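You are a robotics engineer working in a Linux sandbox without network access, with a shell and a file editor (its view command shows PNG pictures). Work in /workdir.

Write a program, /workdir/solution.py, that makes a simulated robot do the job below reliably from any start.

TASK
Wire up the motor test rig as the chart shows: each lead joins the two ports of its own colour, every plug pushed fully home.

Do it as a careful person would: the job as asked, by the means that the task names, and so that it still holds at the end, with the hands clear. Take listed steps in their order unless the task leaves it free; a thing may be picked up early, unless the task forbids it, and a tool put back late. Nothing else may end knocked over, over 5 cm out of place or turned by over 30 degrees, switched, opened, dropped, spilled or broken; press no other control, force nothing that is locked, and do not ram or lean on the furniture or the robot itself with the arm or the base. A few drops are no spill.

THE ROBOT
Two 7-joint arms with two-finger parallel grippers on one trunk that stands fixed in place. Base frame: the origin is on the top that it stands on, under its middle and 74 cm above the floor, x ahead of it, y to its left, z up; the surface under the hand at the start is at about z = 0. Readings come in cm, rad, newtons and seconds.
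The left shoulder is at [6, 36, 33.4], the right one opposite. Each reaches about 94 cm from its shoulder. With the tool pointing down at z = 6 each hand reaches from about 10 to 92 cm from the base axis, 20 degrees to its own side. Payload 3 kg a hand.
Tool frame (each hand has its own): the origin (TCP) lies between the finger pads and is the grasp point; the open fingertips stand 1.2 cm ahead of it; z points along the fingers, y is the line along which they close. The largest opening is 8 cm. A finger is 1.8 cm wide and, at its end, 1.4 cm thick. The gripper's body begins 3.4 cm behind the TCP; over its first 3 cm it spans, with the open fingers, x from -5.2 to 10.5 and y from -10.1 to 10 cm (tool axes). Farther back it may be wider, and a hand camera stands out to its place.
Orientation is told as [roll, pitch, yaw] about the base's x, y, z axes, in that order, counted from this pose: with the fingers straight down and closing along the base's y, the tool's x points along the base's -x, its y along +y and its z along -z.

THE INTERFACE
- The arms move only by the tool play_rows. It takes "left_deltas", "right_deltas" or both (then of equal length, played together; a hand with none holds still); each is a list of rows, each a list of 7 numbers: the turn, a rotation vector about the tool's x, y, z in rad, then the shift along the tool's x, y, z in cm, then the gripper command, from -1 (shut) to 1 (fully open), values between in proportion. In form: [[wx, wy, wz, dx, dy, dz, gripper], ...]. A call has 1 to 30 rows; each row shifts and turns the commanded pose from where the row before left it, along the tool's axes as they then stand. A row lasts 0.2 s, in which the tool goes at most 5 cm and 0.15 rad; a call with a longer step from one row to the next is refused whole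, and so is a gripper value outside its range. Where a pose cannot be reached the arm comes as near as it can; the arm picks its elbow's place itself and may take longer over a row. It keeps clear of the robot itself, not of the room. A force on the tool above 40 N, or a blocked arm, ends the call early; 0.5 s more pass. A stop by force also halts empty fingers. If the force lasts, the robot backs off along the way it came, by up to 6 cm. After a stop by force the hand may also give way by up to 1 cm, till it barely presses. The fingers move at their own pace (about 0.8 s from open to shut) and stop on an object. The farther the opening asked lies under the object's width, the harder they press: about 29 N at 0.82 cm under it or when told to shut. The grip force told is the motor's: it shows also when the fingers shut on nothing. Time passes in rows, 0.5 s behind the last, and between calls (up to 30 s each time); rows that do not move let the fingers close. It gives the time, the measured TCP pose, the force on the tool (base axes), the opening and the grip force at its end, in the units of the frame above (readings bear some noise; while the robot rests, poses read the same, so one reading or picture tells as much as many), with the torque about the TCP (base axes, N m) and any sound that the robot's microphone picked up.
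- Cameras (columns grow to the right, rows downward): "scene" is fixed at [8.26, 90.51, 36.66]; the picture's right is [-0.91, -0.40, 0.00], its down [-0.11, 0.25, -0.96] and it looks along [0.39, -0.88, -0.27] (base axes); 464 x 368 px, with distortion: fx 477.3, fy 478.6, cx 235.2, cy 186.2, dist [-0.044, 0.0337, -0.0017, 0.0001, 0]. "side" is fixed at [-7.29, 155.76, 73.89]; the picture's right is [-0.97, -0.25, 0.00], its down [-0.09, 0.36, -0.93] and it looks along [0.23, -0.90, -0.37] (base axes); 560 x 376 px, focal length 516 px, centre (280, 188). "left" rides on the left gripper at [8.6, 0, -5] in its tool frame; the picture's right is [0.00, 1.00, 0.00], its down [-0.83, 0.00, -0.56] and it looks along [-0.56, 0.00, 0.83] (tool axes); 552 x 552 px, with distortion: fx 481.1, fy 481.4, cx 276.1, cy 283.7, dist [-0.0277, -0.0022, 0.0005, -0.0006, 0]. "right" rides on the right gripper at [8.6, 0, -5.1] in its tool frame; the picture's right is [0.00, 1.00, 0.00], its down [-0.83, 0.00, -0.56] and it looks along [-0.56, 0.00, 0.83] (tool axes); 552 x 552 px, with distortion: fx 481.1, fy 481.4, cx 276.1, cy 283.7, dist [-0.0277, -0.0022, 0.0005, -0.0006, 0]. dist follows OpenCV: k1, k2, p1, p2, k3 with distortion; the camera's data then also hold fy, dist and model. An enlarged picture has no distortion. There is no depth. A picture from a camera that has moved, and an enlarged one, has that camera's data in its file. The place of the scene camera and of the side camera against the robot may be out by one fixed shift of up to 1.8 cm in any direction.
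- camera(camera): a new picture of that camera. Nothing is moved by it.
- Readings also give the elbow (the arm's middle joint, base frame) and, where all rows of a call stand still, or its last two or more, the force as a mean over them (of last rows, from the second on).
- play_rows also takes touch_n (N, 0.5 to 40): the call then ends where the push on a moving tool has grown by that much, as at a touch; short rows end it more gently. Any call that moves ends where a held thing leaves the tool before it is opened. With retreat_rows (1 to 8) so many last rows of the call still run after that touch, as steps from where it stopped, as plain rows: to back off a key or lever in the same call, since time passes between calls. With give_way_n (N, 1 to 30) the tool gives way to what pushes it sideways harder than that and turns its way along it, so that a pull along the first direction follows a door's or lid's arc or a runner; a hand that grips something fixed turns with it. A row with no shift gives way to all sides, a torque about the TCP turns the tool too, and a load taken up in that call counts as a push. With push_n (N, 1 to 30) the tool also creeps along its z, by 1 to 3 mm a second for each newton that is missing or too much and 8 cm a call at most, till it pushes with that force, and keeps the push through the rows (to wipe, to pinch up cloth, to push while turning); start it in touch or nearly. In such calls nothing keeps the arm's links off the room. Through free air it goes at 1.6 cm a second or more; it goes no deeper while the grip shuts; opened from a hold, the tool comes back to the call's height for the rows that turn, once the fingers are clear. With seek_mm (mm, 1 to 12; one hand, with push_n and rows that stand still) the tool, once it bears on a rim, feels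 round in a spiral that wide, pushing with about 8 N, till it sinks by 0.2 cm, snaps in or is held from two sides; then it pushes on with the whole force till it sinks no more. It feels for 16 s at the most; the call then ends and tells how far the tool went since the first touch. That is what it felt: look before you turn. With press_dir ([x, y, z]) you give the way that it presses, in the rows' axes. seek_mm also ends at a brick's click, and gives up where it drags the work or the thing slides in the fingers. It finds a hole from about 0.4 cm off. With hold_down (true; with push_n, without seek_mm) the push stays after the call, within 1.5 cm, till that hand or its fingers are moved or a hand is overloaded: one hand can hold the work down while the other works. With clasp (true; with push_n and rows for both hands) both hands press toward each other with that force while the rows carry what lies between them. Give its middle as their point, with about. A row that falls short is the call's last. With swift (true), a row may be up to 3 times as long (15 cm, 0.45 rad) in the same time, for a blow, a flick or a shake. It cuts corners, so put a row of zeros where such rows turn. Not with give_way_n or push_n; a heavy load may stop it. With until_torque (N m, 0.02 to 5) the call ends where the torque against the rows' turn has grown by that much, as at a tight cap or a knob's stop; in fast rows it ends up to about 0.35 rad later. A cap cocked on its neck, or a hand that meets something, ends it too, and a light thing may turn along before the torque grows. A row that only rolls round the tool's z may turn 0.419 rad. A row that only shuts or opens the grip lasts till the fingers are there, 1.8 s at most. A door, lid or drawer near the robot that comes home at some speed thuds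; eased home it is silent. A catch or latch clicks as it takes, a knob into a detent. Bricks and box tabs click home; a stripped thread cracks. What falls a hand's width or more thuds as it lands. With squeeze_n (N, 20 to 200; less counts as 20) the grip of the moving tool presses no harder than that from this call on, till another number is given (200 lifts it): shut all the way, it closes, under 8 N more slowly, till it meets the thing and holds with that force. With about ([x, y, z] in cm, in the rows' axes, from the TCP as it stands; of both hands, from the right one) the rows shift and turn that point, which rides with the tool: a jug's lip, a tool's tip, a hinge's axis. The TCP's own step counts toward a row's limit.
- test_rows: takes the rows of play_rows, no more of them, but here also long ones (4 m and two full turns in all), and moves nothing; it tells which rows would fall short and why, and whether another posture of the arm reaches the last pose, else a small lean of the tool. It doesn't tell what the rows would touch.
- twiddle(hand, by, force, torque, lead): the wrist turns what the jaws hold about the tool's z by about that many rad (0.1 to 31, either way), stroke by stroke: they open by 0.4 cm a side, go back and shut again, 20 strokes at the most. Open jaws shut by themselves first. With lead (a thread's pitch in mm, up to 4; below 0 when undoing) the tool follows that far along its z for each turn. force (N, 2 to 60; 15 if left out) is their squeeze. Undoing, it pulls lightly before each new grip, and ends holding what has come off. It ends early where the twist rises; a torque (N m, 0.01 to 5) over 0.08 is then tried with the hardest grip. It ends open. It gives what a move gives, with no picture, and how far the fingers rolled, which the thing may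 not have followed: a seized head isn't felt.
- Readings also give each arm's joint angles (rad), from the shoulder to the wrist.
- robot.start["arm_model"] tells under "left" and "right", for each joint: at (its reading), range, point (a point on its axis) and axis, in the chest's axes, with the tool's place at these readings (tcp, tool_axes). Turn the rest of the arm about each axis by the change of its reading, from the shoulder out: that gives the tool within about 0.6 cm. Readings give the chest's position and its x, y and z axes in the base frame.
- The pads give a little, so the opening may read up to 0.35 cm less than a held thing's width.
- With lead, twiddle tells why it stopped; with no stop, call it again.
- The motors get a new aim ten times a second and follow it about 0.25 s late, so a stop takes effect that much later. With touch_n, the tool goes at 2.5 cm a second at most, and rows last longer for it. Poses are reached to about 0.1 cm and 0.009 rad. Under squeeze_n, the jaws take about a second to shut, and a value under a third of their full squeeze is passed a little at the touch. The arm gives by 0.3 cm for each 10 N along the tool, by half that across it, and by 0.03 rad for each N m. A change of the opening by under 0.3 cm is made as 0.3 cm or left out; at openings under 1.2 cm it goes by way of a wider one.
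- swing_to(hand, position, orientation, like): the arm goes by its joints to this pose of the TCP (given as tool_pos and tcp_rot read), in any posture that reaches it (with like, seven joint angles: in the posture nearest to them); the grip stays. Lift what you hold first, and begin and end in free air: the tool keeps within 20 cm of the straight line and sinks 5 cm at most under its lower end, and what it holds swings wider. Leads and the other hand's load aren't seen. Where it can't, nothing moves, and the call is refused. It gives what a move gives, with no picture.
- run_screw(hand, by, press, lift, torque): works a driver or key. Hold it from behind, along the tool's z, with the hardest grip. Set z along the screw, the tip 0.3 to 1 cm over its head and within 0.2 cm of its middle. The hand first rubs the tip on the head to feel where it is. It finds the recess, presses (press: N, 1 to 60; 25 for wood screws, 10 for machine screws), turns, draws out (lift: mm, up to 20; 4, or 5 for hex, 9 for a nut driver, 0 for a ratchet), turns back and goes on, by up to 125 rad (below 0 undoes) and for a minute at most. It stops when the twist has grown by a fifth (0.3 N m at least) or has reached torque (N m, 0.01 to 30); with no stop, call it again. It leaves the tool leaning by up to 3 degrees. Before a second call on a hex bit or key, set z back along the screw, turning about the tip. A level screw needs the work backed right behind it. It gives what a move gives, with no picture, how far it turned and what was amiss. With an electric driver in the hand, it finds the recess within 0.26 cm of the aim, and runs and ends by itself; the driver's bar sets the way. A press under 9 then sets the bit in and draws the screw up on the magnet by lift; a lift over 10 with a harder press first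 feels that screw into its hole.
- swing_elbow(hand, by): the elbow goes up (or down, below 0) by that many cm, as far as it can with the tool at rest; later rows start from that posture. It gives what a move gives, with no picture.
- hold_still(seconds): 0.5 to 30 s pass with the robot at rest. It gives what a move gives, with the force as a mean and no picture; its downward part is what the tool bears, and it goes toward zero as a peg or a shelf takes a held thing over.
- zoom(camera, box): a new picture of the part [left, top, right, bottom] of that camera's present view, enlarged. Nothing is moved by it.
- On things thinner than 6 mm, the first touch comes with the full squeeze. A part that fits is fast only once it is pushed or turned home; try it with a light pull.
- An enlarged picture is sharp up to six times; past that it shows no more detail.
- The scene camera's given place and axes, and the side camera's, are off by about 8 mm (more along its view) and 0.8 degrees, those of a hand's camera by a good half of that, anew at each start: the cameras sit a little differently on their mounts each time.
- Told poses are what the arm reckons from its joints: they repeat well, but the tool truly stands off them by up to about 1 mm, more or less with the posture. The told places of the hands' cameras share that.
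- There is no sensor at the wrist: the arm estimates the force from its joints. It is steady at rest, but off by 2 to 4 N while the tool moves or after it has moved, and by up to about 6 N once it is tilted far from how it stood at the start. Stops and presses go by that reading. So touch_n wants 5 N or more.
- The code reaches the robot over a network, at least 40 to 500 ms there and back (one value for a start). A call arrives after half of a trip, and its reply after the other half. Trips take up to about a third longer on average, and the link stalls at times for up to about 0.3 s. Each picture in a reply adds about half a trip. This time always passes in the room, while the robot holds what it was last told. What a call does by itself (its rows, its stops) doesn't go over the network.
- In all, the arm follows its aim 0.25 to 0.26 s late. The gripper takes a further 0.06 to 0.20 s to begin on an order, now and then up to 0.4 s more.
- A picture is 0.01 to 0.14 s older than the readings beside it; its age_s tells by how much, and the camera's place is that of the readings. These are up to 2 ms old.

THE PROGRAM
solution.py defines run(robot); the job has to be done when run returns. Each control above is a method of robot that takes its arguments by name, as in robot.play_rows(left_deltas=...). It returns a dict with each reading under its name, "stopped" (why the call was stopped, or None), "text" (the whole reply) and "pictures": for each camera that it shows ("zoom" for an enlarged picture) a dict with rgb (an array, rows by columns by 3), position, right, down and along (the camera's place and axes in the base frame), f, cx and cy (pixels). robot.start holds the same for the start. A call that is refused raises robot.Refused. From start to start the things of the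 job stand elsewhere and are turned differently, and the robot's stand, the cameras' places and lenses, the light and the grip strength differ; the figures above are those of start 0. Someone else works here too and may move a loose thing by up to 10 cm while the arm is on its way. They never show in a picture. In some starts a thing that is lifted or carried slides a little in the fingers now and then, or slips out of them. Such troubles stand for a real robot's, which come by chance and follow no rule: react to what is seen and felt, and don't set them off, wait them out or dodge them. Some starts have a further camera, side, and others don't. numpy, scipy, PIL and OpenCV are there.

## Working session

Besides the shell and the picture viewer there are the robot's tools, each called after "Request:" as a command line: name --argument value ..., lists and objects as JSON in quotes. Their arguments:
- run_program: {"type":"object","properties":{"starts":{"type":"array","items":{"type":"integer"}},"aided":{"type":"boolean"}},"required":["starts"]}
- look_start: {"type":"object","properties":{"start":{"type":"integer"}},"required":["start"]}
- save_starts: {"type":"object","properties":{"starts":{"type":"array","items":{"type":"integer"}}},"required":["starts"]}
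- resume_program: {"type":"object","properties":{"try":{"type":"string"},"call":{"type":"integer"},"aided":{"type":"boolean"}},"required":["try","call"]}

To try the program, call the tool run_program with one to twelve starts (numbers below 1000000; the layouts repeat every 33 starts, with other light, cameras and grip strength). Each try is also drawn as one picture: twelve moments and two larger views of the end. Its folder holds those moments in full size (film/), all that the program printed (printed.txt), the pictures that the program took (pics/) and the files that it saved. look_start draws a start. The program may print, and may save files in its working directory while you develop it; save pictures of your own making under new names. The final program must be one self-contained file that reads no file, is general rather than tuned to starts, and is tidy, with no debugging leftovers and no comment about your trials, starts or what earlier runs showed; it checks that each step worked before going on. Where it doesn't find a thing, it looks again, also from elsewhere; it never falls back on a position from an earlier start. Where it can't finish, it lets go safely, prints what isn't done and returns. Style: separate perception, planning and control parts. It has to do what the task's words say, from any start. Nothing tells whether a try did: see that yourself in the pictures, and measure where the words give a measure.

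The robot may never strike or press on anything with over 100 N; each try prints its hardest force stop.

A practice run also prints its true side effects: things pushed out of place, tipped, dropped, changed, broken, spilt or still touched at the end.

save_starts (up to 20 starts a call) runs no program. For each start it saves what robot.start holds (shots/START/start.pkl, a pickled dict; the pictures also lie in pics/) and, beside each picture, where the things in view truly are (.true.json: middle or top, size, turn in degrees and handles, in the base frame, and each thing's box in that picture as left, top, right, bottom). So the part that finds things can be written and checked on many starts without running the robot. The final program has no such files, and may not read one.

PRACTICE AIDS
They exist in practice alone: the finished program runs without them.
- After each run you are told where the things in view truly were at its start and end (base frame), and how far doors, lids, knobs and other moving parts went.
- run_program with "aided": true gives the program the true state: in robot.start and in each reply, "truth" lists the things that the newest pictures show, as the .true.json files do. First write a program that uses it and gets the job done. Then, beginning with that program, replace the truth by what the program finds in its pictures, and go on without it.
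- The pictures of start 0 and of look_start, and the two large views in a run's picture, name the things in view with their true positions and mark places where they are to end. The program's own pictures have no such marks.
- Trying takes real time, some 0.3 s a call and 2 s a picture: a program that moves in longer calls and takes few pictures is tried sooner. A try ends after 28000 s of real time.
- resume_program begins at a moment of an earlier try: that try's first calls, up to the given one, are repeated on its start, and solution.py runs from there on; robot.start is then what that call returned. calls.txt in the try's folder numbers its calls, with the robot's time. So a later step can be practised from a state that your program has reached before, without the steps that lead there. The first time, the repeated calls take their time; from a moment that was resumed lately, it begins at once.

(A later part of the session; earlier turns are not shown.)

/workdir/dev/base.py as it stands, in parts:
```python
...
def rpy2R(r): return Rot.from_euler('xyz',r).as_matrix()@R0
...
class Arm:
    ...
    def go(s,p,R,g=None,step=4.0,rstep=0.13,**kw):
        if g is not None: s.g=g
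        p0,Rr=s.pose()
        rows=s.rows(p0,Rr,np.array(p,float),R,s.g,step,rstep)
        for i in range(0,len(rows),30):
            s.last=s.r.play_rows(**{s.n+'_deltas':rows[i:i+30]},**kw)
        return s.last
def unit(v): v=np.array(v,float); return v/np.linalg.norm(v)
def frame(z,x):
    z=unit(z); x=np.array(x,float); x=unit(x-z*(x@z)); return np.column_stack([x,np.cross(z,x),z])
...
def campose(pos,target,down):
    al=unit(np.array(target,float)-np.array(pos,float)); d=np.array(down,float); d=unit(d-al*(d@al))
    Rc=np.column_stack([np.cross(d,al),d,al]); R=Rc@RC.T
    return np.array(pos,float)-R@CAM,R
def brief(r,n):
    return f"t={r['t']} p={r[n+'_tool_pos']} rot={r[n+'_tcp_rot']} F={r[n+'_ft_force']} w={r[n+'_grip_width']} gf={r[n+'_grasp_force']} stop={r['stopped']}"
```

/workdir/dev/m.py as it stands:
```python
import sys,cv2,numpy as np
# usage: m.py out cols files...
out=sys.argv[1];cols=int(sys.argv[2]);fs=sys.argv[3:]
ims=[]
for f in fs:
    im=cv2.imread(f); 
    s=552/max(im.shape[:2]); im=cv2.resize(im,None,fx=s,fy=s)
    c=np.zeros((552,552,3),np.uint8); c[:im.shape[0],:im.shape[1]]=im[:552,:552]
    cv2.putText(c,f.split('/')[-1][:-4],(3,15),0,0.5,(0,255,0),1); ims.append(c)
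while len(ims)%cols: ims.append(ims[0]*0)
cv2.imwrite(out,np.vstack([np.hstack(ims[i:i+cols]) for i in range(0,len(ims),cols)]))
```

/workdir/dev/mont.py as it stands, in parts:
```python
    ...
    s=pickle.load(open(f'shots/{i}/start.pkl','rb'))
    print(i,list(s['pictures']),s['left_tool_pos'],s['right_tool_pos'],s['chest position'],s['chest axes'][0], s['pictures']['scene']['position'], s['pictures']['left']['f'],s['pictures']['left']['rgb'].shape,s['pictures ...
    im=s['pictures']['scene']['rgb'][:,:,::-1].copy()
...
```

View /workdir/dev/a.png

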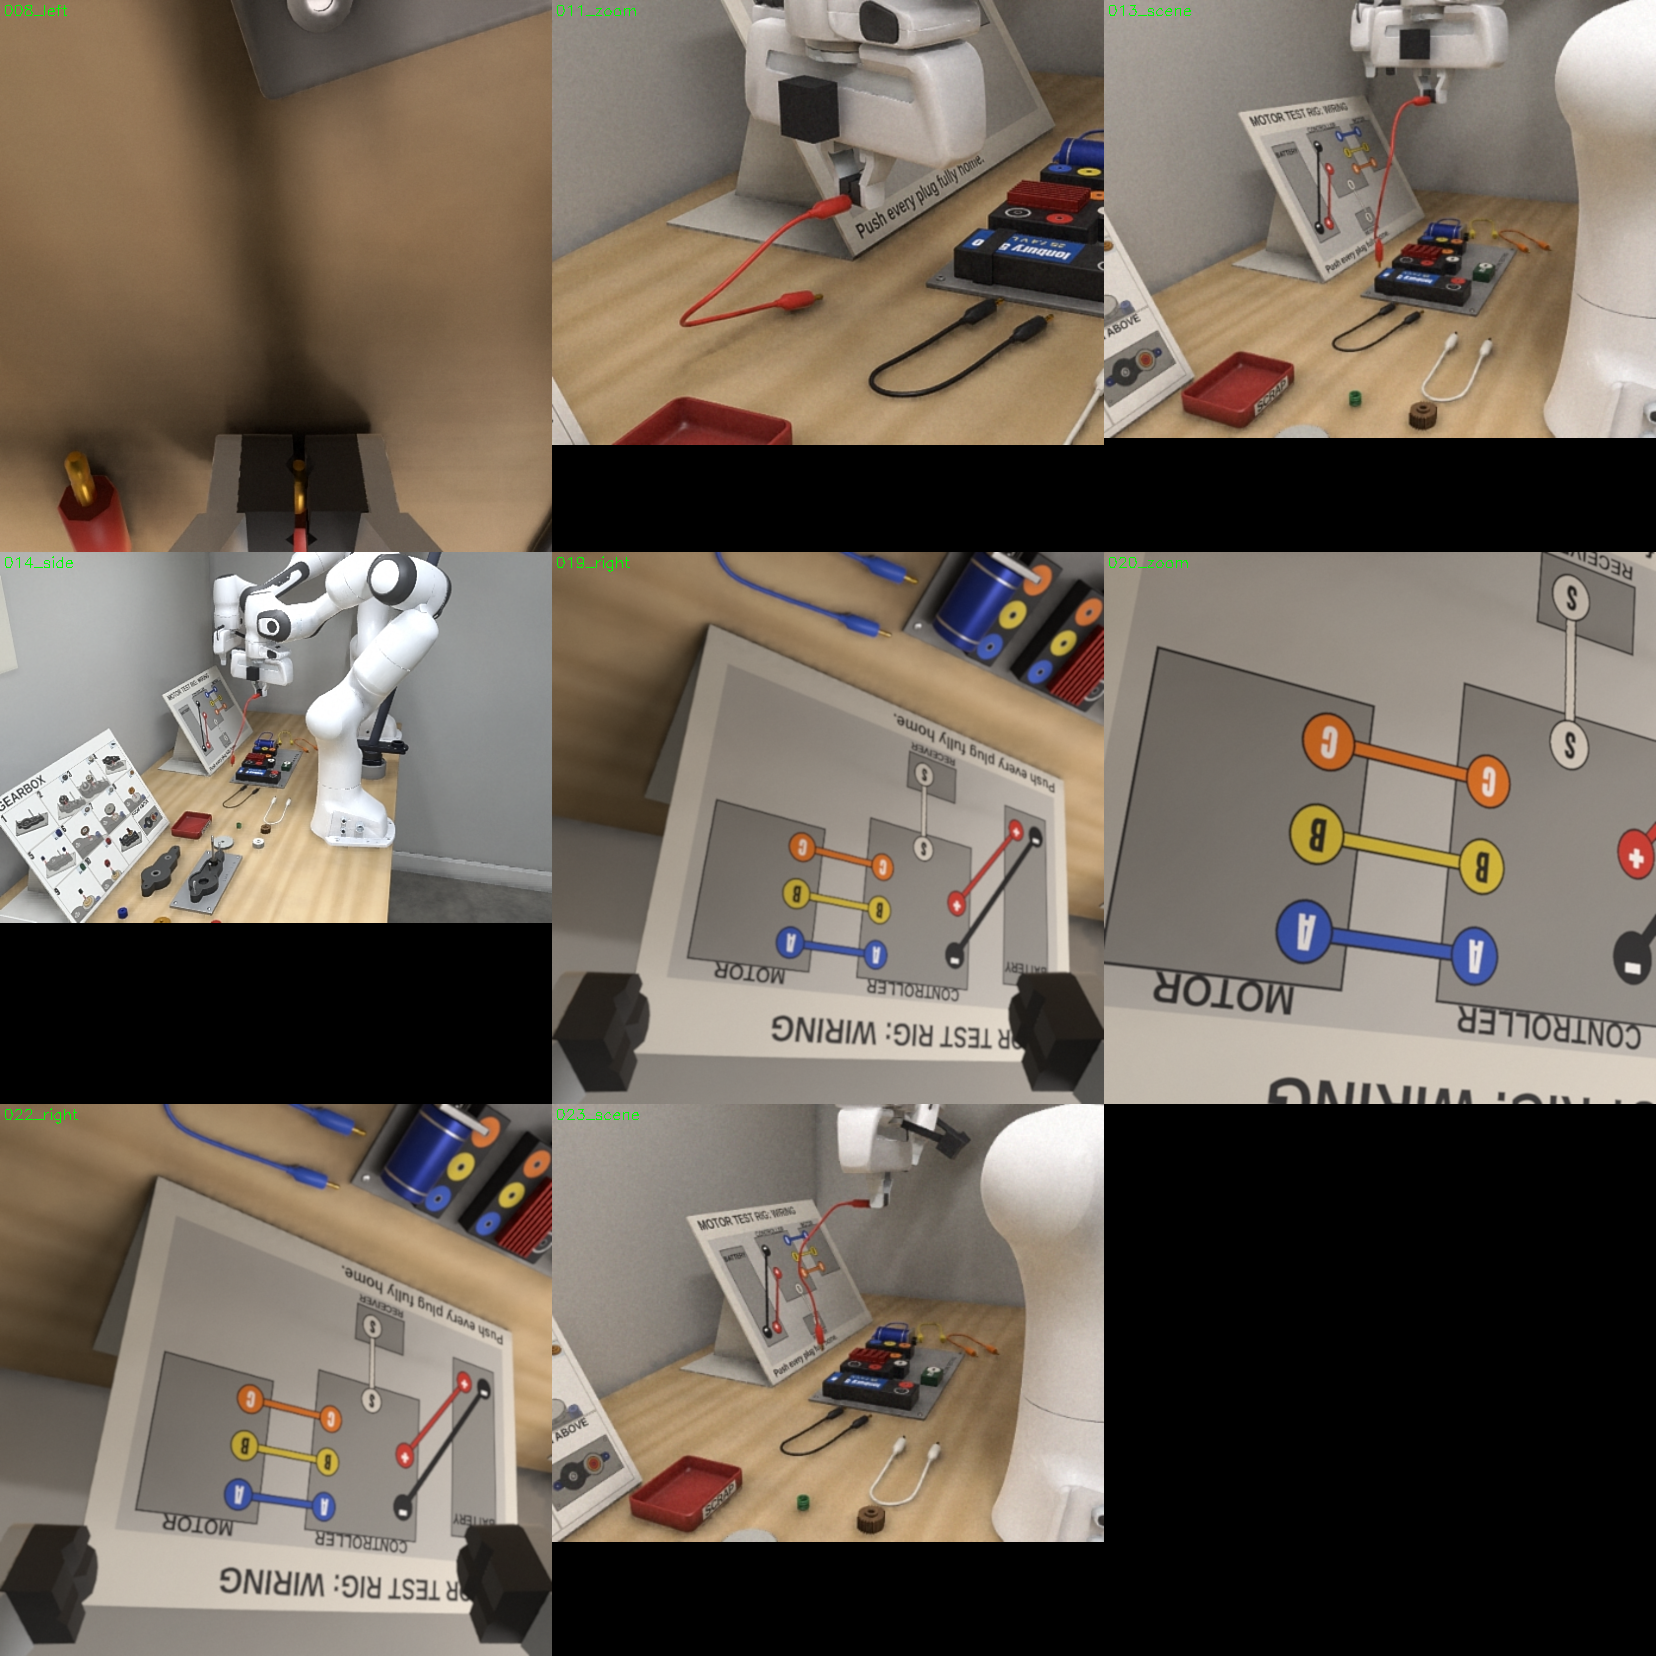

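```bash
cd /workdir; cat > dev/cam.py <<'E'
import numpy as np,cv2,json,pickle
def load(path):
    c=json.load(open(path[:-4]+'.json')); c={k:(np.array(v) if isinstance(v,list) else v) for k,v in c.items()}
    c['rgb']=cv2.imread(path)[:,:,::-1].copy(); return c
def proj(c,P):
    P=np.asarray(P,float)-c['position']; z=P@c['along']; x=P@c['right']/z; y=P@c['down']/z
    if 'dist' in c:
        k1,k2,p1,p2,k3=c['dist']; r2=np.minimum(x*x+y*y,2); d=1+k1*r2+k2*r2**2+k3*r2**3
        x,y=x*d+2*p1*x*y+p2*(r2+2*x*x),y*d+p1*(r2+2*y*y)+2*p2*x*y
    u=np.stack([c['f']*x+c['cx'],c.get('fy',c['f'])*y+c['cy']],-1)
    u[z<=0]=-1000
    return u
def ray(c,uv):
    uv=np.asarray(uv,float).reshape(-1,1,2)
    K=np.array([[c['f'],0,c['cx']],[0,c.get('fy',c['f']),c['cy']],[0,0,1]])
    n=cv2.undistortPoints(uv,K,np.array(c.get('dist',np.zeros(5)),float)).reshape(-1,2)
    d=n[:,:1]*c['right']+n[:,1:]*c['down']+c['along']; return d/np.linalg.norm(d,axis=1,keepdims=True)
def ortho(c,x0,x1,y0,y1,res,z=0):
    X,Y=np.meshgrid(np.arange(x1,x0,-res),np.arange(y1,y0,-res),indexing='ij')
    u=proj(c,np.stack([X,Y,X*0+z],-1)).astype(np.float32)
    return cv2.remap(c['rgb'],u[...,0],u[...,1],cv2.INTER_LINEAR)
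E
python3 - <<'E'
import sys; sys.path.insert(0,'/workdir/dev')
from cam import *
ims=[]
for i in [3,18,28,30,2,11]:
    s=pickle.load(open(f'/workdir/shots/{i}/start.pkl','rb'))
    im=ortho(s['pictures']['scene'],-20,90,-80,80,0.2)[:,:,::-1].copy()
    for x in range(-20,91,10): cv2.line(im,(0,int((90-x)*5)),(800,int((90-x)*5)),(0,255,0) if x==0 else (200,200,200),1); cv2.putText(im,str(x),(0,int((90-x)*5)),0,0.4,(0,255,255))
    for y in range(-80,81,10): cv2.line(im,(int((80-y)*5),0),(int((80-y)*5),550),(0,255,0) if y==0 else (200,200,200),1); cv2.putText(im,str(y),(int((80-y)*5),12),0,0.4,(0,255,255))
    ims.append(im)
cv2.imwrite('/workdir/dev/a.png',np.vstack([np.hstack(ims[i:i+2]) for i in (0,2,4)]))
E
```

```text
(no output)
```

View /workdir/dev/a.png

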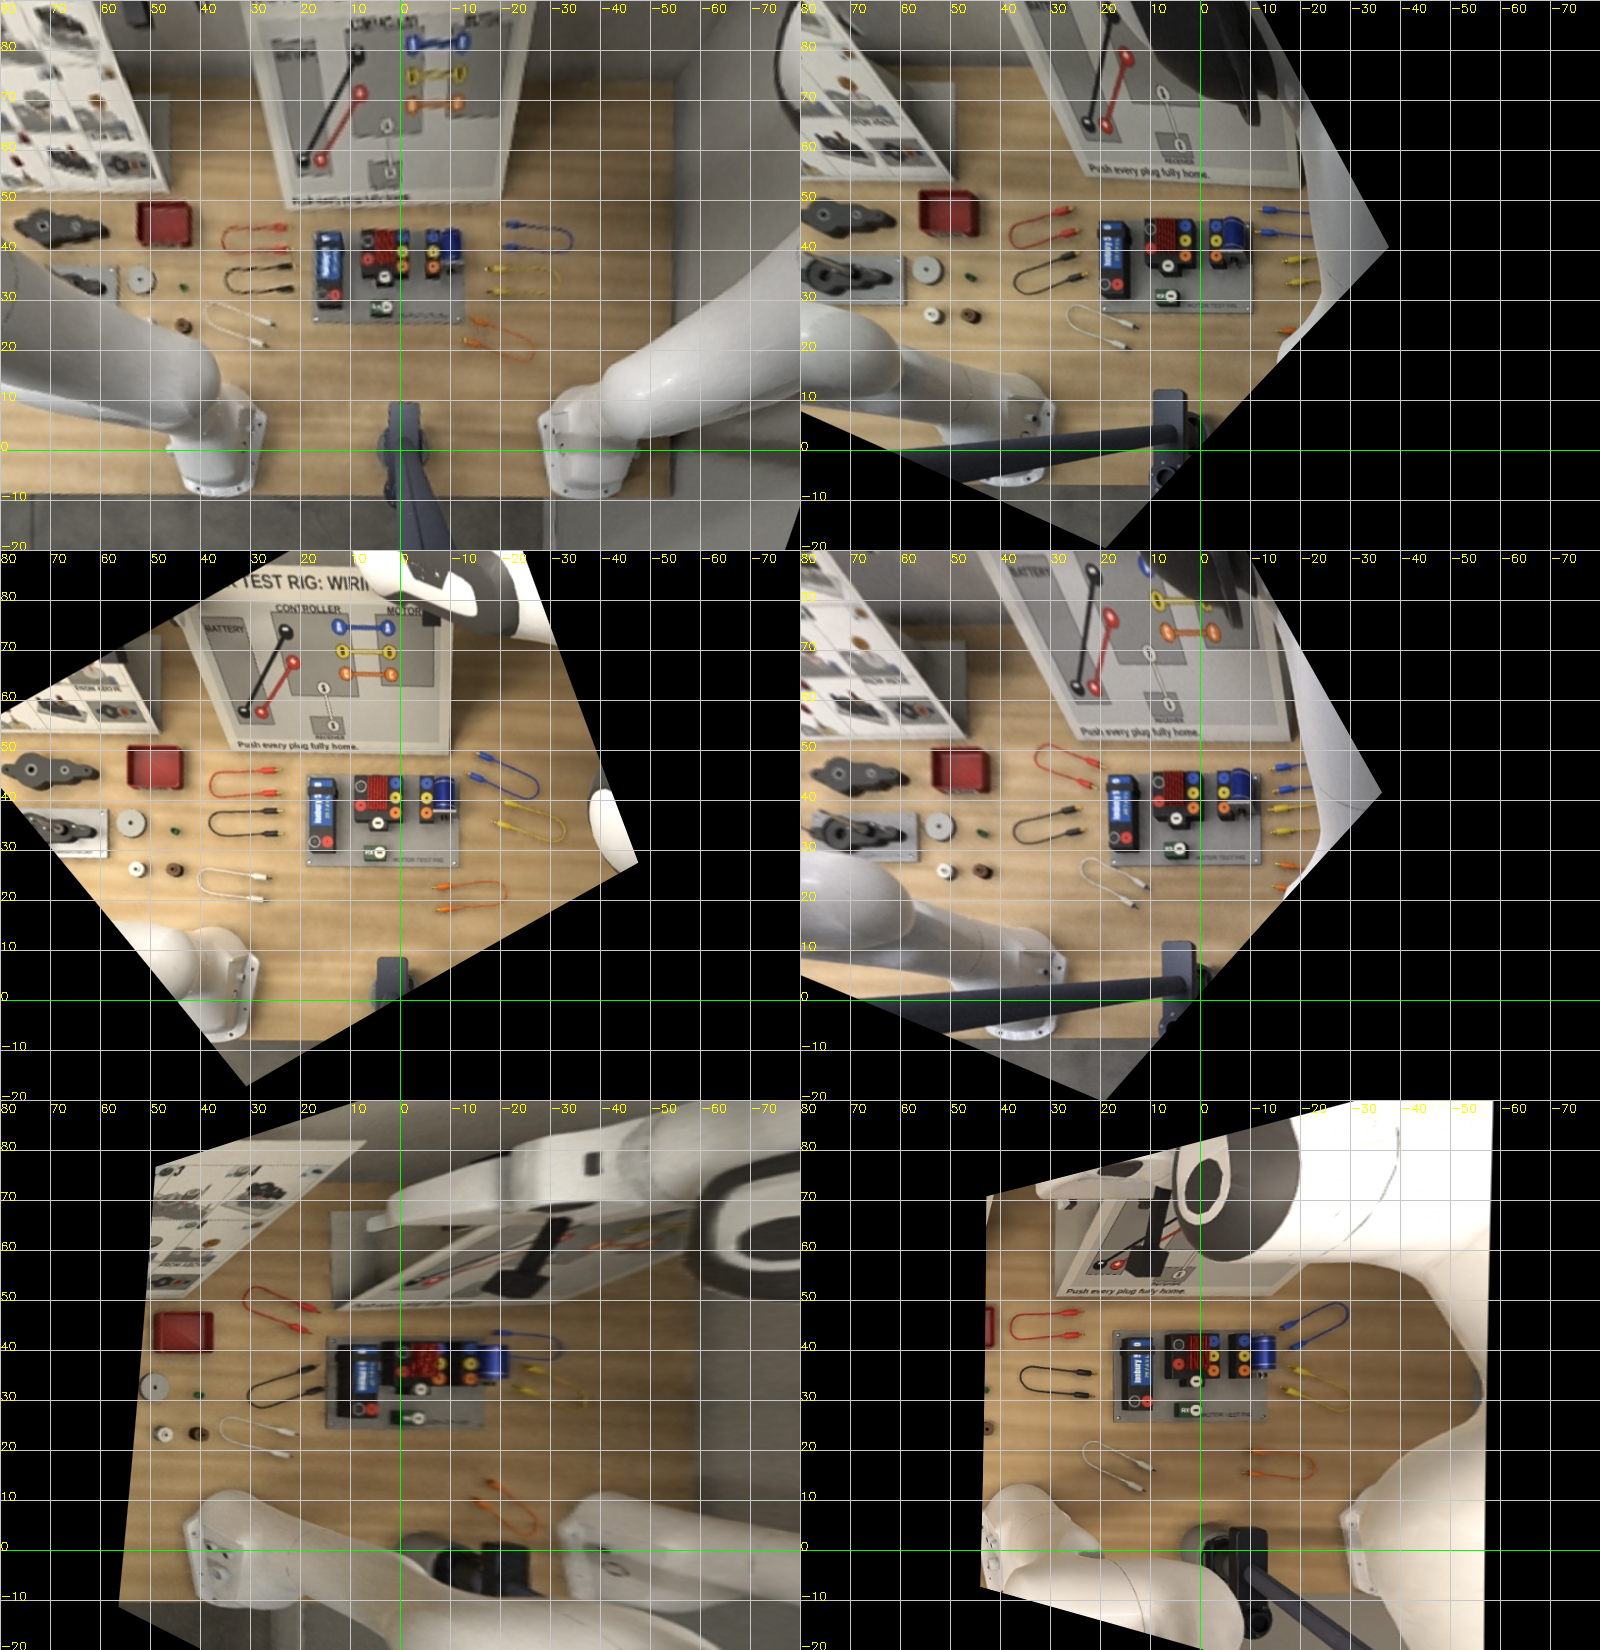

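```bash
cd /workdir; cat dev/base.py > solution.py; cat >> solution.py <<'E'
def run(robot):
    L=Arm(robot,'left'); Rr=Arm(robot,'right')
    sc=robot.start['pictures']['scene']
    P=sc['position']+45*sc['along']+6*sc['down']
    h=unit([sc['along'][0],sc['along'][1],0]); rt=sc['right']
    r=L.go([40,45,32],rpy2R([0,0,0]),g=-0.5)
    r=L.go(P,frame([0,0,-1],rt)); print(brief(r,'left'))
    robot.camera(camera='scene')
    robot.zoom(camera='scene',box=[115,60,355,300])
    robot.zoom(camera='scene',box=[195,195,275,275])
    r=L.go(P,frame([0,0,-1],-h)); print(brief(r,'left'))
    robot.zoom(camera='scene',box=[115,60,355,300])
    robot.zoom(camera='scene',box=[195,195,275,275])
    robot.zoom(camera='left',box=[176,352,376,552])
    r=L.go(P,frame([0,0,-1],-h+0.7*rt),g=0.2); print(brief(r,'left'))
    robot.zoom(camera='scene',box=[195,195,275,275])
    r=L.go([35,25,30],frame([0,0,-1],[0,-1,0]),g=-0.5)
    a=np.array([0,-1.,0]); up=np.array([0,0,1.])
    for th in [45,55,62,70]:
        t=np.radians(th)
        R=frame(np.sin(t)*a-np.cos(t)*up,np.cos(t)*a+np.sin(t)*up)
        r=L.go([17,-3,8],R); print(th,brief(r,'left'),r['left_joint angles'])
        r=L.go([17,-3,4.5],R,step=1,touch_n=6)
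        if not r['stopped']: r=L.go([17,-3,0.5],R,step=0.3,touch_n=6)
        print(th,brief(r,'left'),r['left_moment'])
        robot.zoom(camera='scene',box=[280,120,440,280])
        r=L.go([17,-3,8],R)
    for th in [20,30,40]:
        t=-np.radians(th)
        R=frame(np.sin(t)*a-np.cos(t)*up,np.cos(t)*a+np.sin(t)*up)
        r=L.go([19,8,9],R); print(th,brief(r,'left'),r['left_joint angles'])
        r=L.go([19,8,6],R,step=1,touch_n=6)
        if not r['stopped']: r=L.go([19,8,0.5],R,step=0.3,touch_n=6)
        print(-th,brief(r,'left'),r['left_moment'])
        r=L.go([19,8,9],R)
E
```

```text
(no output)
```

Request:
run_program --starts '[0]'

```text
start 0: the program ran to its end; ended at 94 s after 76 calls; force stops 0; side effects: none; picture: runs/006_start0/film.png
truly, at the start (base frame, cm): red lead middle [49.9, 33.1, 0.3]; red plug middle [45.2, 26.7, 0.6], turned 162.0 degrees; red plug middle [49.3, 25.2, 0.6], turned 162.0 degrees; black lead middle [37.0, 29.1, 0.3]; black plug middle [32.7, 22.3, 0.6], turned 165.0 degrees; black plug middle [37.0, 21.1, 0.6], turned 166.0 degrees; blue lead middle [42.1, -22.8, 0.3]; yellow lead middle [35.1, -25.2, 0.3]; yellow plug middle [30.8, -18.5, 0.6], turned -162.0 degrees; yellow plug middle [35.0, -17.2, 0.6], turned -162.0 degrees; orange lead middle [27.0, -19.9, 0.3]; orange plug middle [20.6, -15.2, 0.6], turned -140.0 degrees; orange plug middle [24.0, -12.4, 0.6], turned -140.0 degrees; white lead middle [23.7, 34.5, 0.3]; white plug middle [21.5, 27.1, 0.6], turned -129.0 degrees; white plug middle [25.9, 27.1, 0.6], turned -163.0 degrees
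truly, at the end (base frame, cm): red lead middle [49.9, 33.1, 0.3]; red plug middle [45.2, 26.7, 0.6], turned 162.0 degrees; red plug middle [49.3, 25.2, 0.6], turned 162.0 degrees; black lead middle [37.0, 29.1, 0.3]; black plug middle [32.7, 22.3, 0.6], turned 165.0 degrees; black plug middle [37.0, 21.1, 0.6], turned 166.0 degrees; blue lead middle [42.1, -22.8, 0.3]; yellow lead middle [35.1, -25.2, 0.3]; yellow plug middle [30.8, -18.5, 0.6], turned -162.0 degrees; yellow plug middle [35.0, -17.2, 0.6], turned -162.0 degrees; orange lead middle [27.0, -19.9, 0.3]; orange plug middle [20.6, -15.2, 0.6], turned -140.0 degrees; orange plug middle [24.0, -12.4, 0.6], turned -140.0 degrees; white lead middle [23.7, 34.5, 0.3]; white plug middle [21.5, 27.1, 0.6], turned -129.0 degrees; white plug middle [25.9, 27.1, 0.6], turned -163.0 degrees
t=4.7 p=[25.06, 52.49, 18.57] rot=[0.002, -0.002, 0.415] F=[1.1, -0.1, 1.8] w=2.02 gf=0.1 stop=None
t=8.2 p=[25.13, 52.42, 18.54] rot=[-0.002, -0.002, -1.157] F=[-0.3, -0.5, 1.6] w=2.02 gf=0.1 stop=None
t=10.2 p=[25.08, 52.46, 18.52] rot=[-0.002, 0.002, -0.539] F=[0.2, 0.1, 0.8] w=4.83 gf=0.1 stop=None
45 t=13.0 p=[28.49, 42.77, 22.57] rot=[0.004, -0.002, 0.204] F=[1.9, 1.3, 0.6] w=2.02 gf=0.1 stop=None [-1.278, -1.726, 1.119, 3.03, 1.136, 1.77, -0.97]
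45 t=24.6 p=[28.26, 42.82, 21.59] rot=[-0.009, 0.021, 0.238] F=[1.1, -0.7, 3.6] w=2.02 gf=0.1 stop=None [-0.05, 0.0, 0.04]
55 t=26.3 p=[28.14, 42.21, 21.47] rot=[-0.021, 0.037, 0.255] F=[0.1, -0.4, 2.1] w=2.02 gf=0.0 stop=None [-1.278, -1.721, 1.155, 3.03, 1.157, 1.803, -0.923]
55 t=36.7 p=[27.49, 41.59, 19.01] rot=[-0.054, 0.107, 0.323] F=[0.5, -0.7, 1.9] w=2.02 gf=0.1 stop=None [-0.01, 0.01, -0.03]
62 t=38.3 p=[27.29, 39.75, 18.6] rot=[-0.075, 0.149, 0.374] F=[0.5, 1.2, 2.0] w=2.02 gf=0.1 stop=None [-1.255, -1.723, 1.265, 3.032, 1.229, 1.913, -0.784]
62 t=50.9 p=[26.59, 38.81, 15.44] rot=[-0.115, 0.244, 0.452] F=[1.2, -0.1, 2.9] w=2.02 gf=0.0 stop=None [0.01, 0.01, 0.07]
70 t=52.6 p=[26.26, 36.73, 15.07] rot=[-0.138, 0.299, 0.499] F=[0.4, 2.1, 2.4] w=2.02 gf=0.0 stop=None [-1.248, -1.721, 1.414, 3.032, 1.36, 2.058, -0.644]
70 t=62.2 p=[25.73, 35.97, 13.05] rot=[-0.152, 0.361, 0.539] F=[0.6, 0.3, 2.3] w=2.02 gf=0.0 stop=None [-0.03, -0.06, 0.05]
20 t=63.9 p=[25.67, 35.88, 13.03] rot=[-0.161, 0.363, 0.544] F=[1.2, 1.6, 2.1] w=2.02 gf=0.2 stop=None [-1.257, -1.719, 1.51, 3.037, 1.447, 2.112, -0.602]
-20 t=72.8 p=[25.67, 35.88, 13.03] rot=[-0.161, 0.363, 0.544] F=[1.0, 1.5, 2.1] w=2.02 gf=0.1 stop=None [-0.14, -0.03, 0.13]
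30 t=74.6 p=[25.67, 35.88, 13.03] rot=[-0.161, 0.363, 0.544] F=[1.0, 1.6, 2.1] w=2.02 gf=0.1 stop=None [-1.257, -1.719, 1.51, 3.037, 1.447, 2.112, -0.602]
-30 t=83.2 p=[25.67, 35.88, 13.03] rot=[-0.161, 0.363, 0.544] F=[1.1, 1.7, 2.1] w=2.02 gf=0.1 stop=None [-0.13, -0.03, 0.12]
40 t=84.8 p=[25.67, 35.88, 13.03] rot=[-0.161, 0.363, 0.544] F=[1.1, 1.6, 2.1] w=2.02 gf=0.0 stop=None [-1.257, -1.719, 1.51, 3.037, 1.447, 2.112, -0.602]
-40 t=92.9 p=[25.67, 35.88, 13.03] rot=[-0.161, 0.363, 0.544] F=[1.1, 1.8, 2.1] w=2.02 gf=0.0 stop=None [-0.15, -0.01, 0.1]
```

```bash
cd /workdir; d=$(ls -d runs/* | tail -1); python3 dev/m.py dev/a.png 3 $(ls $d/pics/*.png | grep -v 000_ | head -9)
```

```text
(no output)
```

View /workdir/dev/a.png

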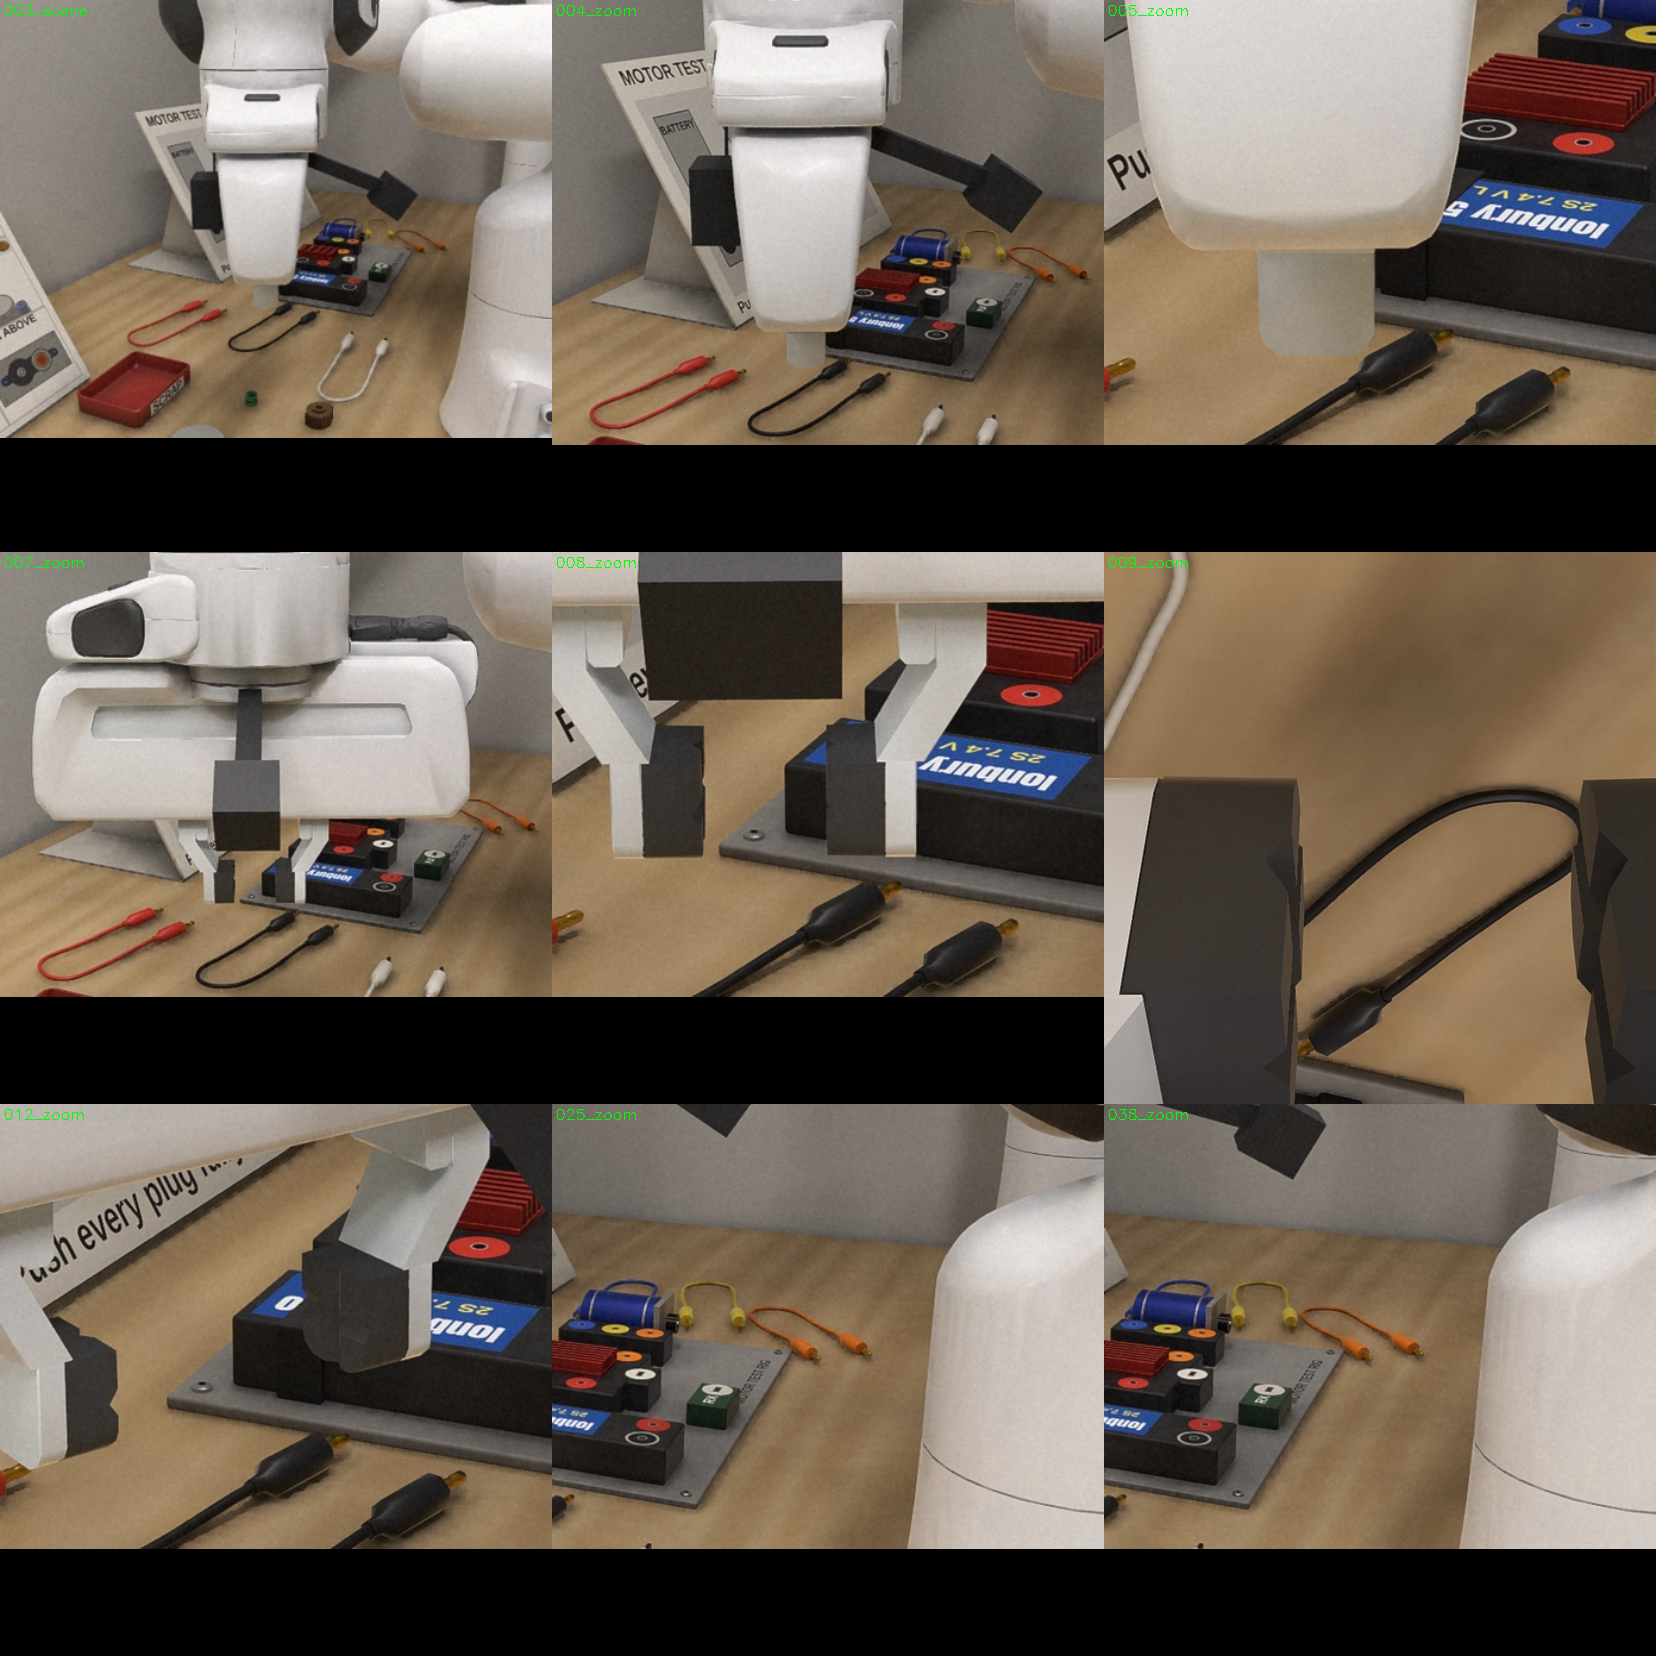

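```bash
cd /workdir; cat dev/base.py > solution.py; cat >> solution.py <<'E'
def run(robot):
    L=Arm(robot,'left'); Rr=Arm(robot,'right')
    log=[]
    def shot(A,kind='camera',box=None):
        r=robot.hold_still(seconds=0.6)
        r2=robot.camera(camera=A.n)
        log.append((A.n,{k:v for k,v in r.items() if k!='pictures'},r2['pictures'][A.n]))
        L.last=Rr.last=r
        print(brief(r,A.n),r[A.n+'_joint angles'],list(r2))
    Rr.go([45,-25,32],rpy2R([0,0,0])); L.last=Rr.last
    T=np.array([35,4,3.])
    for A,s in ((L,1),(Rr,-1)):
        for pos,down in [([35,4,36],[1,0,0]),([22,4,28],[1,0,0]),([24,4+14*s,26],[1,-s,0]),([35,4+16*s,26],[0,-s,0]),([35,4,30],[0,-s,0]),([35,4,30],[-1,-s,0]),([30,4-8*s,30],[1,0.5*s,0]),([35,4,36],[1,0,0])]:
            p,R=campose(pos,T,down)
            A.go(p,R); shot(A)
        A.go([45,28*s,32],rpy2R([0,0,0])); L.last=Rr.last=A.last
    a=np.array([0,-1.,0]); up=np.array([0,0,1.])
    L.go([25,0,25],frame([0,0,-1],[0,1,0]),g=-0.7)
    for th in [0,20,30,40,50]:
        t=np.radians(th)
        R=frame(np.sin(t)*a-np.cos(t)*up,-np.cos(t)*a-np.sin(t)*up)
        r=L.go([17,-6,9],R); print(th,brief(r,'left'),r['left_joint angles'])
        r=L.go([17,-6,0.5],R,step=0.3,touch_n=6)
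        print(-th,brief(r,'left'),r['left_moment'])
        r=L.go([17,-6,9],R)
    pickle.dump(log,open('cal.pkl','wb'))
E
```

```text
(no output)
```

Request:
run_program --starts '[0]' --aided true

```text
start 0: the program ran to its end; ended at 120 s after 92 calls; force stops 0; side effects: none; picture: runs/007_start0/film.png
truly, at the start (base frame, cm): red lead middle [49.9, 33.1, 0.3]; red plug middle [45.2, 26.7, 0.6], turned 162.0 degrees; red plug middle [49.3, 25.2, 0.6], turned 162.0 degrees; black lead middle [37.0, 29.1, 0.3]; black plug middle [32.7, 22.3, 0.6], turned 165.0 degrees; black plug middle [37.0, 21.1, 0.6], turned 166.0 degrees; blue lead middle [42.1, -22.8, 0.3]; yellow lead middle [35.1, -25.2, 0.3]; yellow plug middle [30.8, -18.5, 0.6], turned -162.0 degrees; yellow plug middle [35.0, -17.2, 0.6], turned -162.0 degrees; orange lead middle [27.0, -19.9, 0.3]; orange plug middle [20.6, -15.2, 0.6], turned -140.0 degrees; orange plug middle [24.0, -12.4, 0.6], turned -140.0 degrees; white lead middle [23.7, 34.5, 0.3]; white plug middle [21.5, 27.1, 0.6], turned -129.0 degrees; white plug middle [25.9, 27.1, 0.6], turned -163.0 degrees
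truly, at the end (base frame, cm): red lead middle [49.9, 33.1, 0.3]; red plug middle [45.2, 26.7, 0.6], turned 162.0 degrees; red plug middle [49.3, 25.2, 0.6], turned 162.0 degrees; black lead middle [37.0, 29.1, 0.3]; black plug middle [32.7, 22.3, 0.6], turned 165.0 degrees; black plug middle [37.0, 21.1, 0.6], turned 166.0 degrees; blue lead middle [42.1, -22.8, 0.3]; blue plug middle [39.4, -15.3, 0.6], turned -174.0 degrees; blue plug middle [43.7, -15.0, 0.6], turned -174.0 degrees; yellow lead middle [35.1, -25.2, 0.3]; yellow plug middle [30.8, -18.5, 0.6], turned -162.0 degrees; yellow plug middle [35.0, -17.2, 0.6], turned -162.0 degrees; orange lead middle [27.0, -19.9, 0.3]; orange plug middle [20.6, -15.2, 0.6], turned -140.0 degrees; orange plug middle [24.0, -12.4, 0.6], turned -140.0 degrees; white lead middle [23.7, 34.5, 0.3]
0.4, -0.1] w=8.0 gf=0.1 stop=None [0.686, -0.276, 0.246, 2.721, 0.257, 0.634, -0.065] ['stopped', 'text', 'taken', 'truth', 'pictures']
t=47.7 p=[34.98, -3.37, 21.21] rot=[0.005, -0.01, 1.573] F=[0.7, -0.9, 0.5] w=8.0 gf=0.1 stop=None [0.688, -0.145, 0.157, 2.583, 0.051, 0.698, -0.77] ['stopped', 'text', 'taken', 'truth', 'pictures']
t=50.7 p=[35.05, 8.37, 21.03] rot=[-0.005, 0.59, 1.565] F=[1.0, -1.1, 1.0] w=8.0 gf=0.1 stop=None [0.845, 0.412, 0.274, 1.815, -0.354, 1.489, -0.311] ['stopped', 'text', 'taken', 'truth', 'pictures']
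t=53.9 p=[31.91, 7.04, 21.11] rot=[0.004, 0.597, 2.356] F=[2.4, 1.7, 0.9] w=8.0 gf=0.0 stop=None [0.846, 0.185, 0.365, 2.18, -0.661, 1.168, -0.756] ['stopped', 'text', 'taken', 'truth', 'pictures']
t=60.2 p=[33.37, 7.37, 21.74] rot=[-0.209, 0.55, 1.114] F=[0.9, 0.0, 0.5] w=8.0 gf=0.0 stop=None [2.154, 0.852, -1.285, 1.859, 0.433, 1.538, -0.524] ['stopped', 'text', 'taken', 'truth', 'pictures']
t=62.2 p=[33.37, 7.37, 21.73] rot=[-0.209, 0.55, 1.114] F=[1.0, 0.1, 0.5] w=8.0 gf=0.2 stop=None [2.154, 0.852, -1.285, 1.859, 0.433, 1.538, -0.524] ['stopped', 'text', 'taken', 'truth', 'pictures']
0 t=67.0 p=[43.49, 25.85, 31.52] rot=[0.0, 0.0, -0.119] F=[0.9, 1.7, 0.9] w=1.22 gf=0.0 stop=None [-0.833, -0.864, 0.969, 2.541, 0.716, 1.274, -0.442]
0 t=72.5 p=[43.49, 25.85, 31.52] rot=[0.0, 0.0, -0.119] F=[0.8, 1.8, 0.9] w=1.22 gf=0.0 stop=None [-0.38, -0.05, -0.03]
20 t=74.0 p=[43.49, 25.85, 31.52] rot=[0.0, 0.0, -0.119] F=[0.7, 1.7, 0.9] w=1.22 gf=0.0 stop=None [-0.833, -0.864, 0.969, 2.541, 0.716, 1.274, -0.442]
-20 t=87.6 p=[43.49, 25.85, 31.52] rot=[0.0, 0.0, -0.119] F=[0.8, 1.8, 0.9] w=1.22 gf=0.0 stop=None [-0.4, -0.03, -0.07]
30 t=89.2 p=[43.49, 25.85, 31.52] rot=[0.0, 0.0, -0.119] F=[0.7, 1.9, 0.9] w=1.22 gf=0.0 stop=None [-0.833, -0.864, 0.969, 2.541, 0.716, 1.274, -0.442]
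-30 t=98.5 p=[43.49, 25.85, 31.52] rot=[0.0, 0.0, -0.119] F=[0.9, 1.8, 0.9] w=1.22 gf=0.1 stop=None [-0.39, -0.02, -0.06]
40 t=100.0 p=[43.49, 25.85, 31.52] rot=[0.0, 0.0, -0.119] F=[0.8, 1.8, 0.9] w=1.22 gf=0.1 stop=None [-0.833, -0.864, 0.969, 2.541, 0.716, 1.274, -0.442]
-40 t=109.1 p=[43.49, 25.85, 31.52] rot=[0.0, 0.0, -0.119] F=[0.8, 1.9, 1.0] w=1.22 gf=0.0 stop=None [-0.4, -0.03, -0.05]
50 t=110.6 p=[43.49, 25.85, 31.52] rot=[0.0, 0.0, -0.119] F=[0.8, 1.8, 1.0] w=1.22 gf=0.0 stop=None [-0.833, -0.864, 0.969, 2.541, 0.716, 1.274, -0.442]
-50 t=118.8 p=[43.49, 25.85, 31.52] rot=[0.0, 0.0, -0.119] F=[0.8, 1.9, 1.0] w=1.22 gf=0.0 stop=None [-0.4, -0.03, -0.05]
```

```bash
cd /workdir; d=$(ls -d runs/* | tail -1); ls $d; cat $d/printed.txt | cut -c1-220| head -20; python3 dev/m.py dev/a.png 4 $(ls $d/pics/*.png | grep -v 000_ | head -8)
```

```text
cal.pkl
calls.txt
film
film.png
pics
printed.txt
solution.py
t=6.2 p=[39.36, 3.97, 27.1] rot=[0.003, 0.594, 0.002] F=[1.2, 1.8, 1.7] w=8.0 gf=0.1 stop=None [0.222, 0.112, 0.415, 2.086, 0.3, 1.452, 0.534] ['stopped', 'text', 'taken', 'truth', 'pictures']
t=9.6 p=[29.99, 3.96, 21.99] rot=[-0.002, 0.112, -0.005] F=[1.9, 2.0, 1.8] w=8.0 gf=0.1 stop=None [0.349, -0.274, 0.564, 2.628, 0.314, 0.84, 0.665] ['stopped', 'text', 'taken', 'truth', 'pictures']
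t=12.9 p=[29.92, 11.41, 21.6] rot=[-0.092, -0.063, -0.773] F=[0.4, -0.7, 0.8] w=8.0 gf=0.0 stop=None [0.515, -0.49, 0.298, 2.892, 0.368, 0.691, -0.274] ['stopped', 'text', 'taken', 'truth', 'pictures']
t=16.2 p=[35.05, 11.32, 21.11] rot=[-0.005, -0.012, -1.569] F=[-1.5, -0.2, 1.0] w=8.0 gf=0.0 stop=None [0.531, -0.311, 0.183, 2.752, 0.106, 0.695, -0.948] ['stopped', 'text', 'taken', 'truth', 'pictures']
t=19.0 p=[34.94, -0.29, 20.99] rot=[0.005, 0.593, -1.567] F=[-0.6, 1.9, 0.8] w=8.0 gf=0.1 stop=None [0.599, 0.227, 0.436, 2.105, -0.387, 1.382, -0.337] ['stopped', 'text', 'taken', 'truth', 'pictures']
t=22.3 p=[31.96, 0.95, 21.11] rot=[0.0, 0.59, -2.36] F=[0.5, -1.5, -0.3] w=8.0 gf=0.1 stop=None [0.616, -0.028, 0.504, 2.449, -0.644, 1.033, -0.813] ['stopped', 'text', 'taken', 'truth', 'pictures']
t=28.5 p=[35.43, 0.16, 22.69] rot=[0.194, 0.302, 0.525] F=[0.3, 0.7, 2.0] w=8.0 gf=0.1 stop=None [0.497, 0.038, 0.304, 2.281, 0.255, 1.105, 1.15] ['stopped', 'text', 'taken', 'truth', 'pictures']
t=31.5 p=[39.26, 3.98, 27.06] rot=[-0.002, 0.593, -0.002] F=[1.4, 0.0, 0.3] w=8.0 gf=0.0 stop=None [0.393, 0.101, 0.239, 2.091, 0.318, 1.454, 0.517] ['stopped', 'text', 'taken', 'truth', 'pictures']
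t=37.8 p=[39.46, 3.94, 27.14] rot=[0.004, 0.597, 0.0] F=[2.5, -0.1, -1.4] w=8.0 gf=0.0 stop=None [0.48, 0.251, 0.269, 1.901, 0.335, 1.456, 0.641] ['stopped', 'text', 'taken', 'truth', 'pictures']
t=41.2 p=[29.97, 4.07, 21.95] rot=[-0.002, 0.11, -0.002] F=[1.0, -0.6, -1.7] w=8.0 gf=0.0 stop=None [0.623, -0.049, 0.384, 2.429, 0.152, 0.824, 0.901] ['stopped', 'text', 'taken', 'truth', 'pictures']
t=44.5 p=[30.02, -3.43, 21.52] rot=[0.094, -0.059, 0.782] F=[1.3, 0.4, -0.1] w=8.0 gf=0.1 stop=None [0.686, -0.276, 0.246, 2.721, 0.257, 0.634, -0.065] ['stopped', 'text', 'taken', 'truth', 'pictures']
t=47.7 p=[34.98, -3.37, 21.21] rot=[0.005, -0.01, 1.573] F=[0.7, -0.9, 0.5] w=8.0 gf=0.1 stop=None [0.688, -0.145, 0.157, 2.583, 0.051, 0.698, -0.77] ['stopped', 'text', 'taken', 'truth', 'pictures']
t=50.7 p=[35.05, 8.37, 21.03] rot=[-0.005, 0.59, 1.565] F=[1.0, -1.1, 1.0] w=8.0 gf=0.1 stop=None [0.845, 0.412, 0.274, 1.815, -0.354, 1.489, -0.311] ['stopped', 'text', 'taken', 'truth', 'pictures']
t=53.9 p=[31.91, 7.04, 21.11] rot=[0.004, 0.597, 2.356] F=[2.4, 1.7, 0.9] w=8.0 gf=0.0 stop=None [0.846, 0.185, 0.365, 2.18, -0.661, 1.168, -0.756] ['stopped', 'text', 'taken', 'truth', 'pictures']
t=60.2 p=[33.37, 7.37, 21.74] rot=[-0.209, 0.55, 1.114] F=[0.9, 0.0, 0.5] w=8.0 gf=0.0 stop=None [2.154, 0.852, -1.285, 1.859, 0.433, 1.538, -0.524] ['stopped', 'text', 'taken', 'truth', 'pictures']
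t=62.2 p=[33.37, 7.37, 21.73] rot=[-0.209, 0.55, 1.114] F=[1.0, 0.1, 0.5] w=8.0 gf=0.2 stop=None [2.154, 0.852, -1.285, 1.859, 0.433, 1.538, -0.524] ['stopped', 'text', 'taken', 'truth', 'pictures']
0 t=67.0 p=[43.49, 25.85, 31.52] rot=[0.0, 0.0, -0.119] F=[0.9, 1.7, 0.9] w=1.22 gf=0.0 stop=None [-0.833, -0.864, 0.969, 2.541, 0.716, 1.274, -0.442]
0 t=72.5 p=[43.49, 25.85, 31.52] rot=[0.0, 0.0, -0.119] F=[0.8, 1.8, 0.9] w=1.22 gf=0.0 stop=None [-0.38, -0.05, -0.03]
20 t=74.0 p=[43.49, 25.85, 31.52] rot=[0.0, 0.0, -0.119] F=[0.7, 1.7, 0.9] w=1.22 gf=0.0 stop=None [-0.833, -0.864, 0.969, 2.541, 0.716, 1.274, -0.442]
-20 t=87.6 p=[43.49, 25.85, 31.52] rot=[0.0, 0.0, -0.119] F=[0.8, 1.8, 0.9] w=1.22 gf=0.0 stop=None [-0.4, -0.03, -0.07]
```

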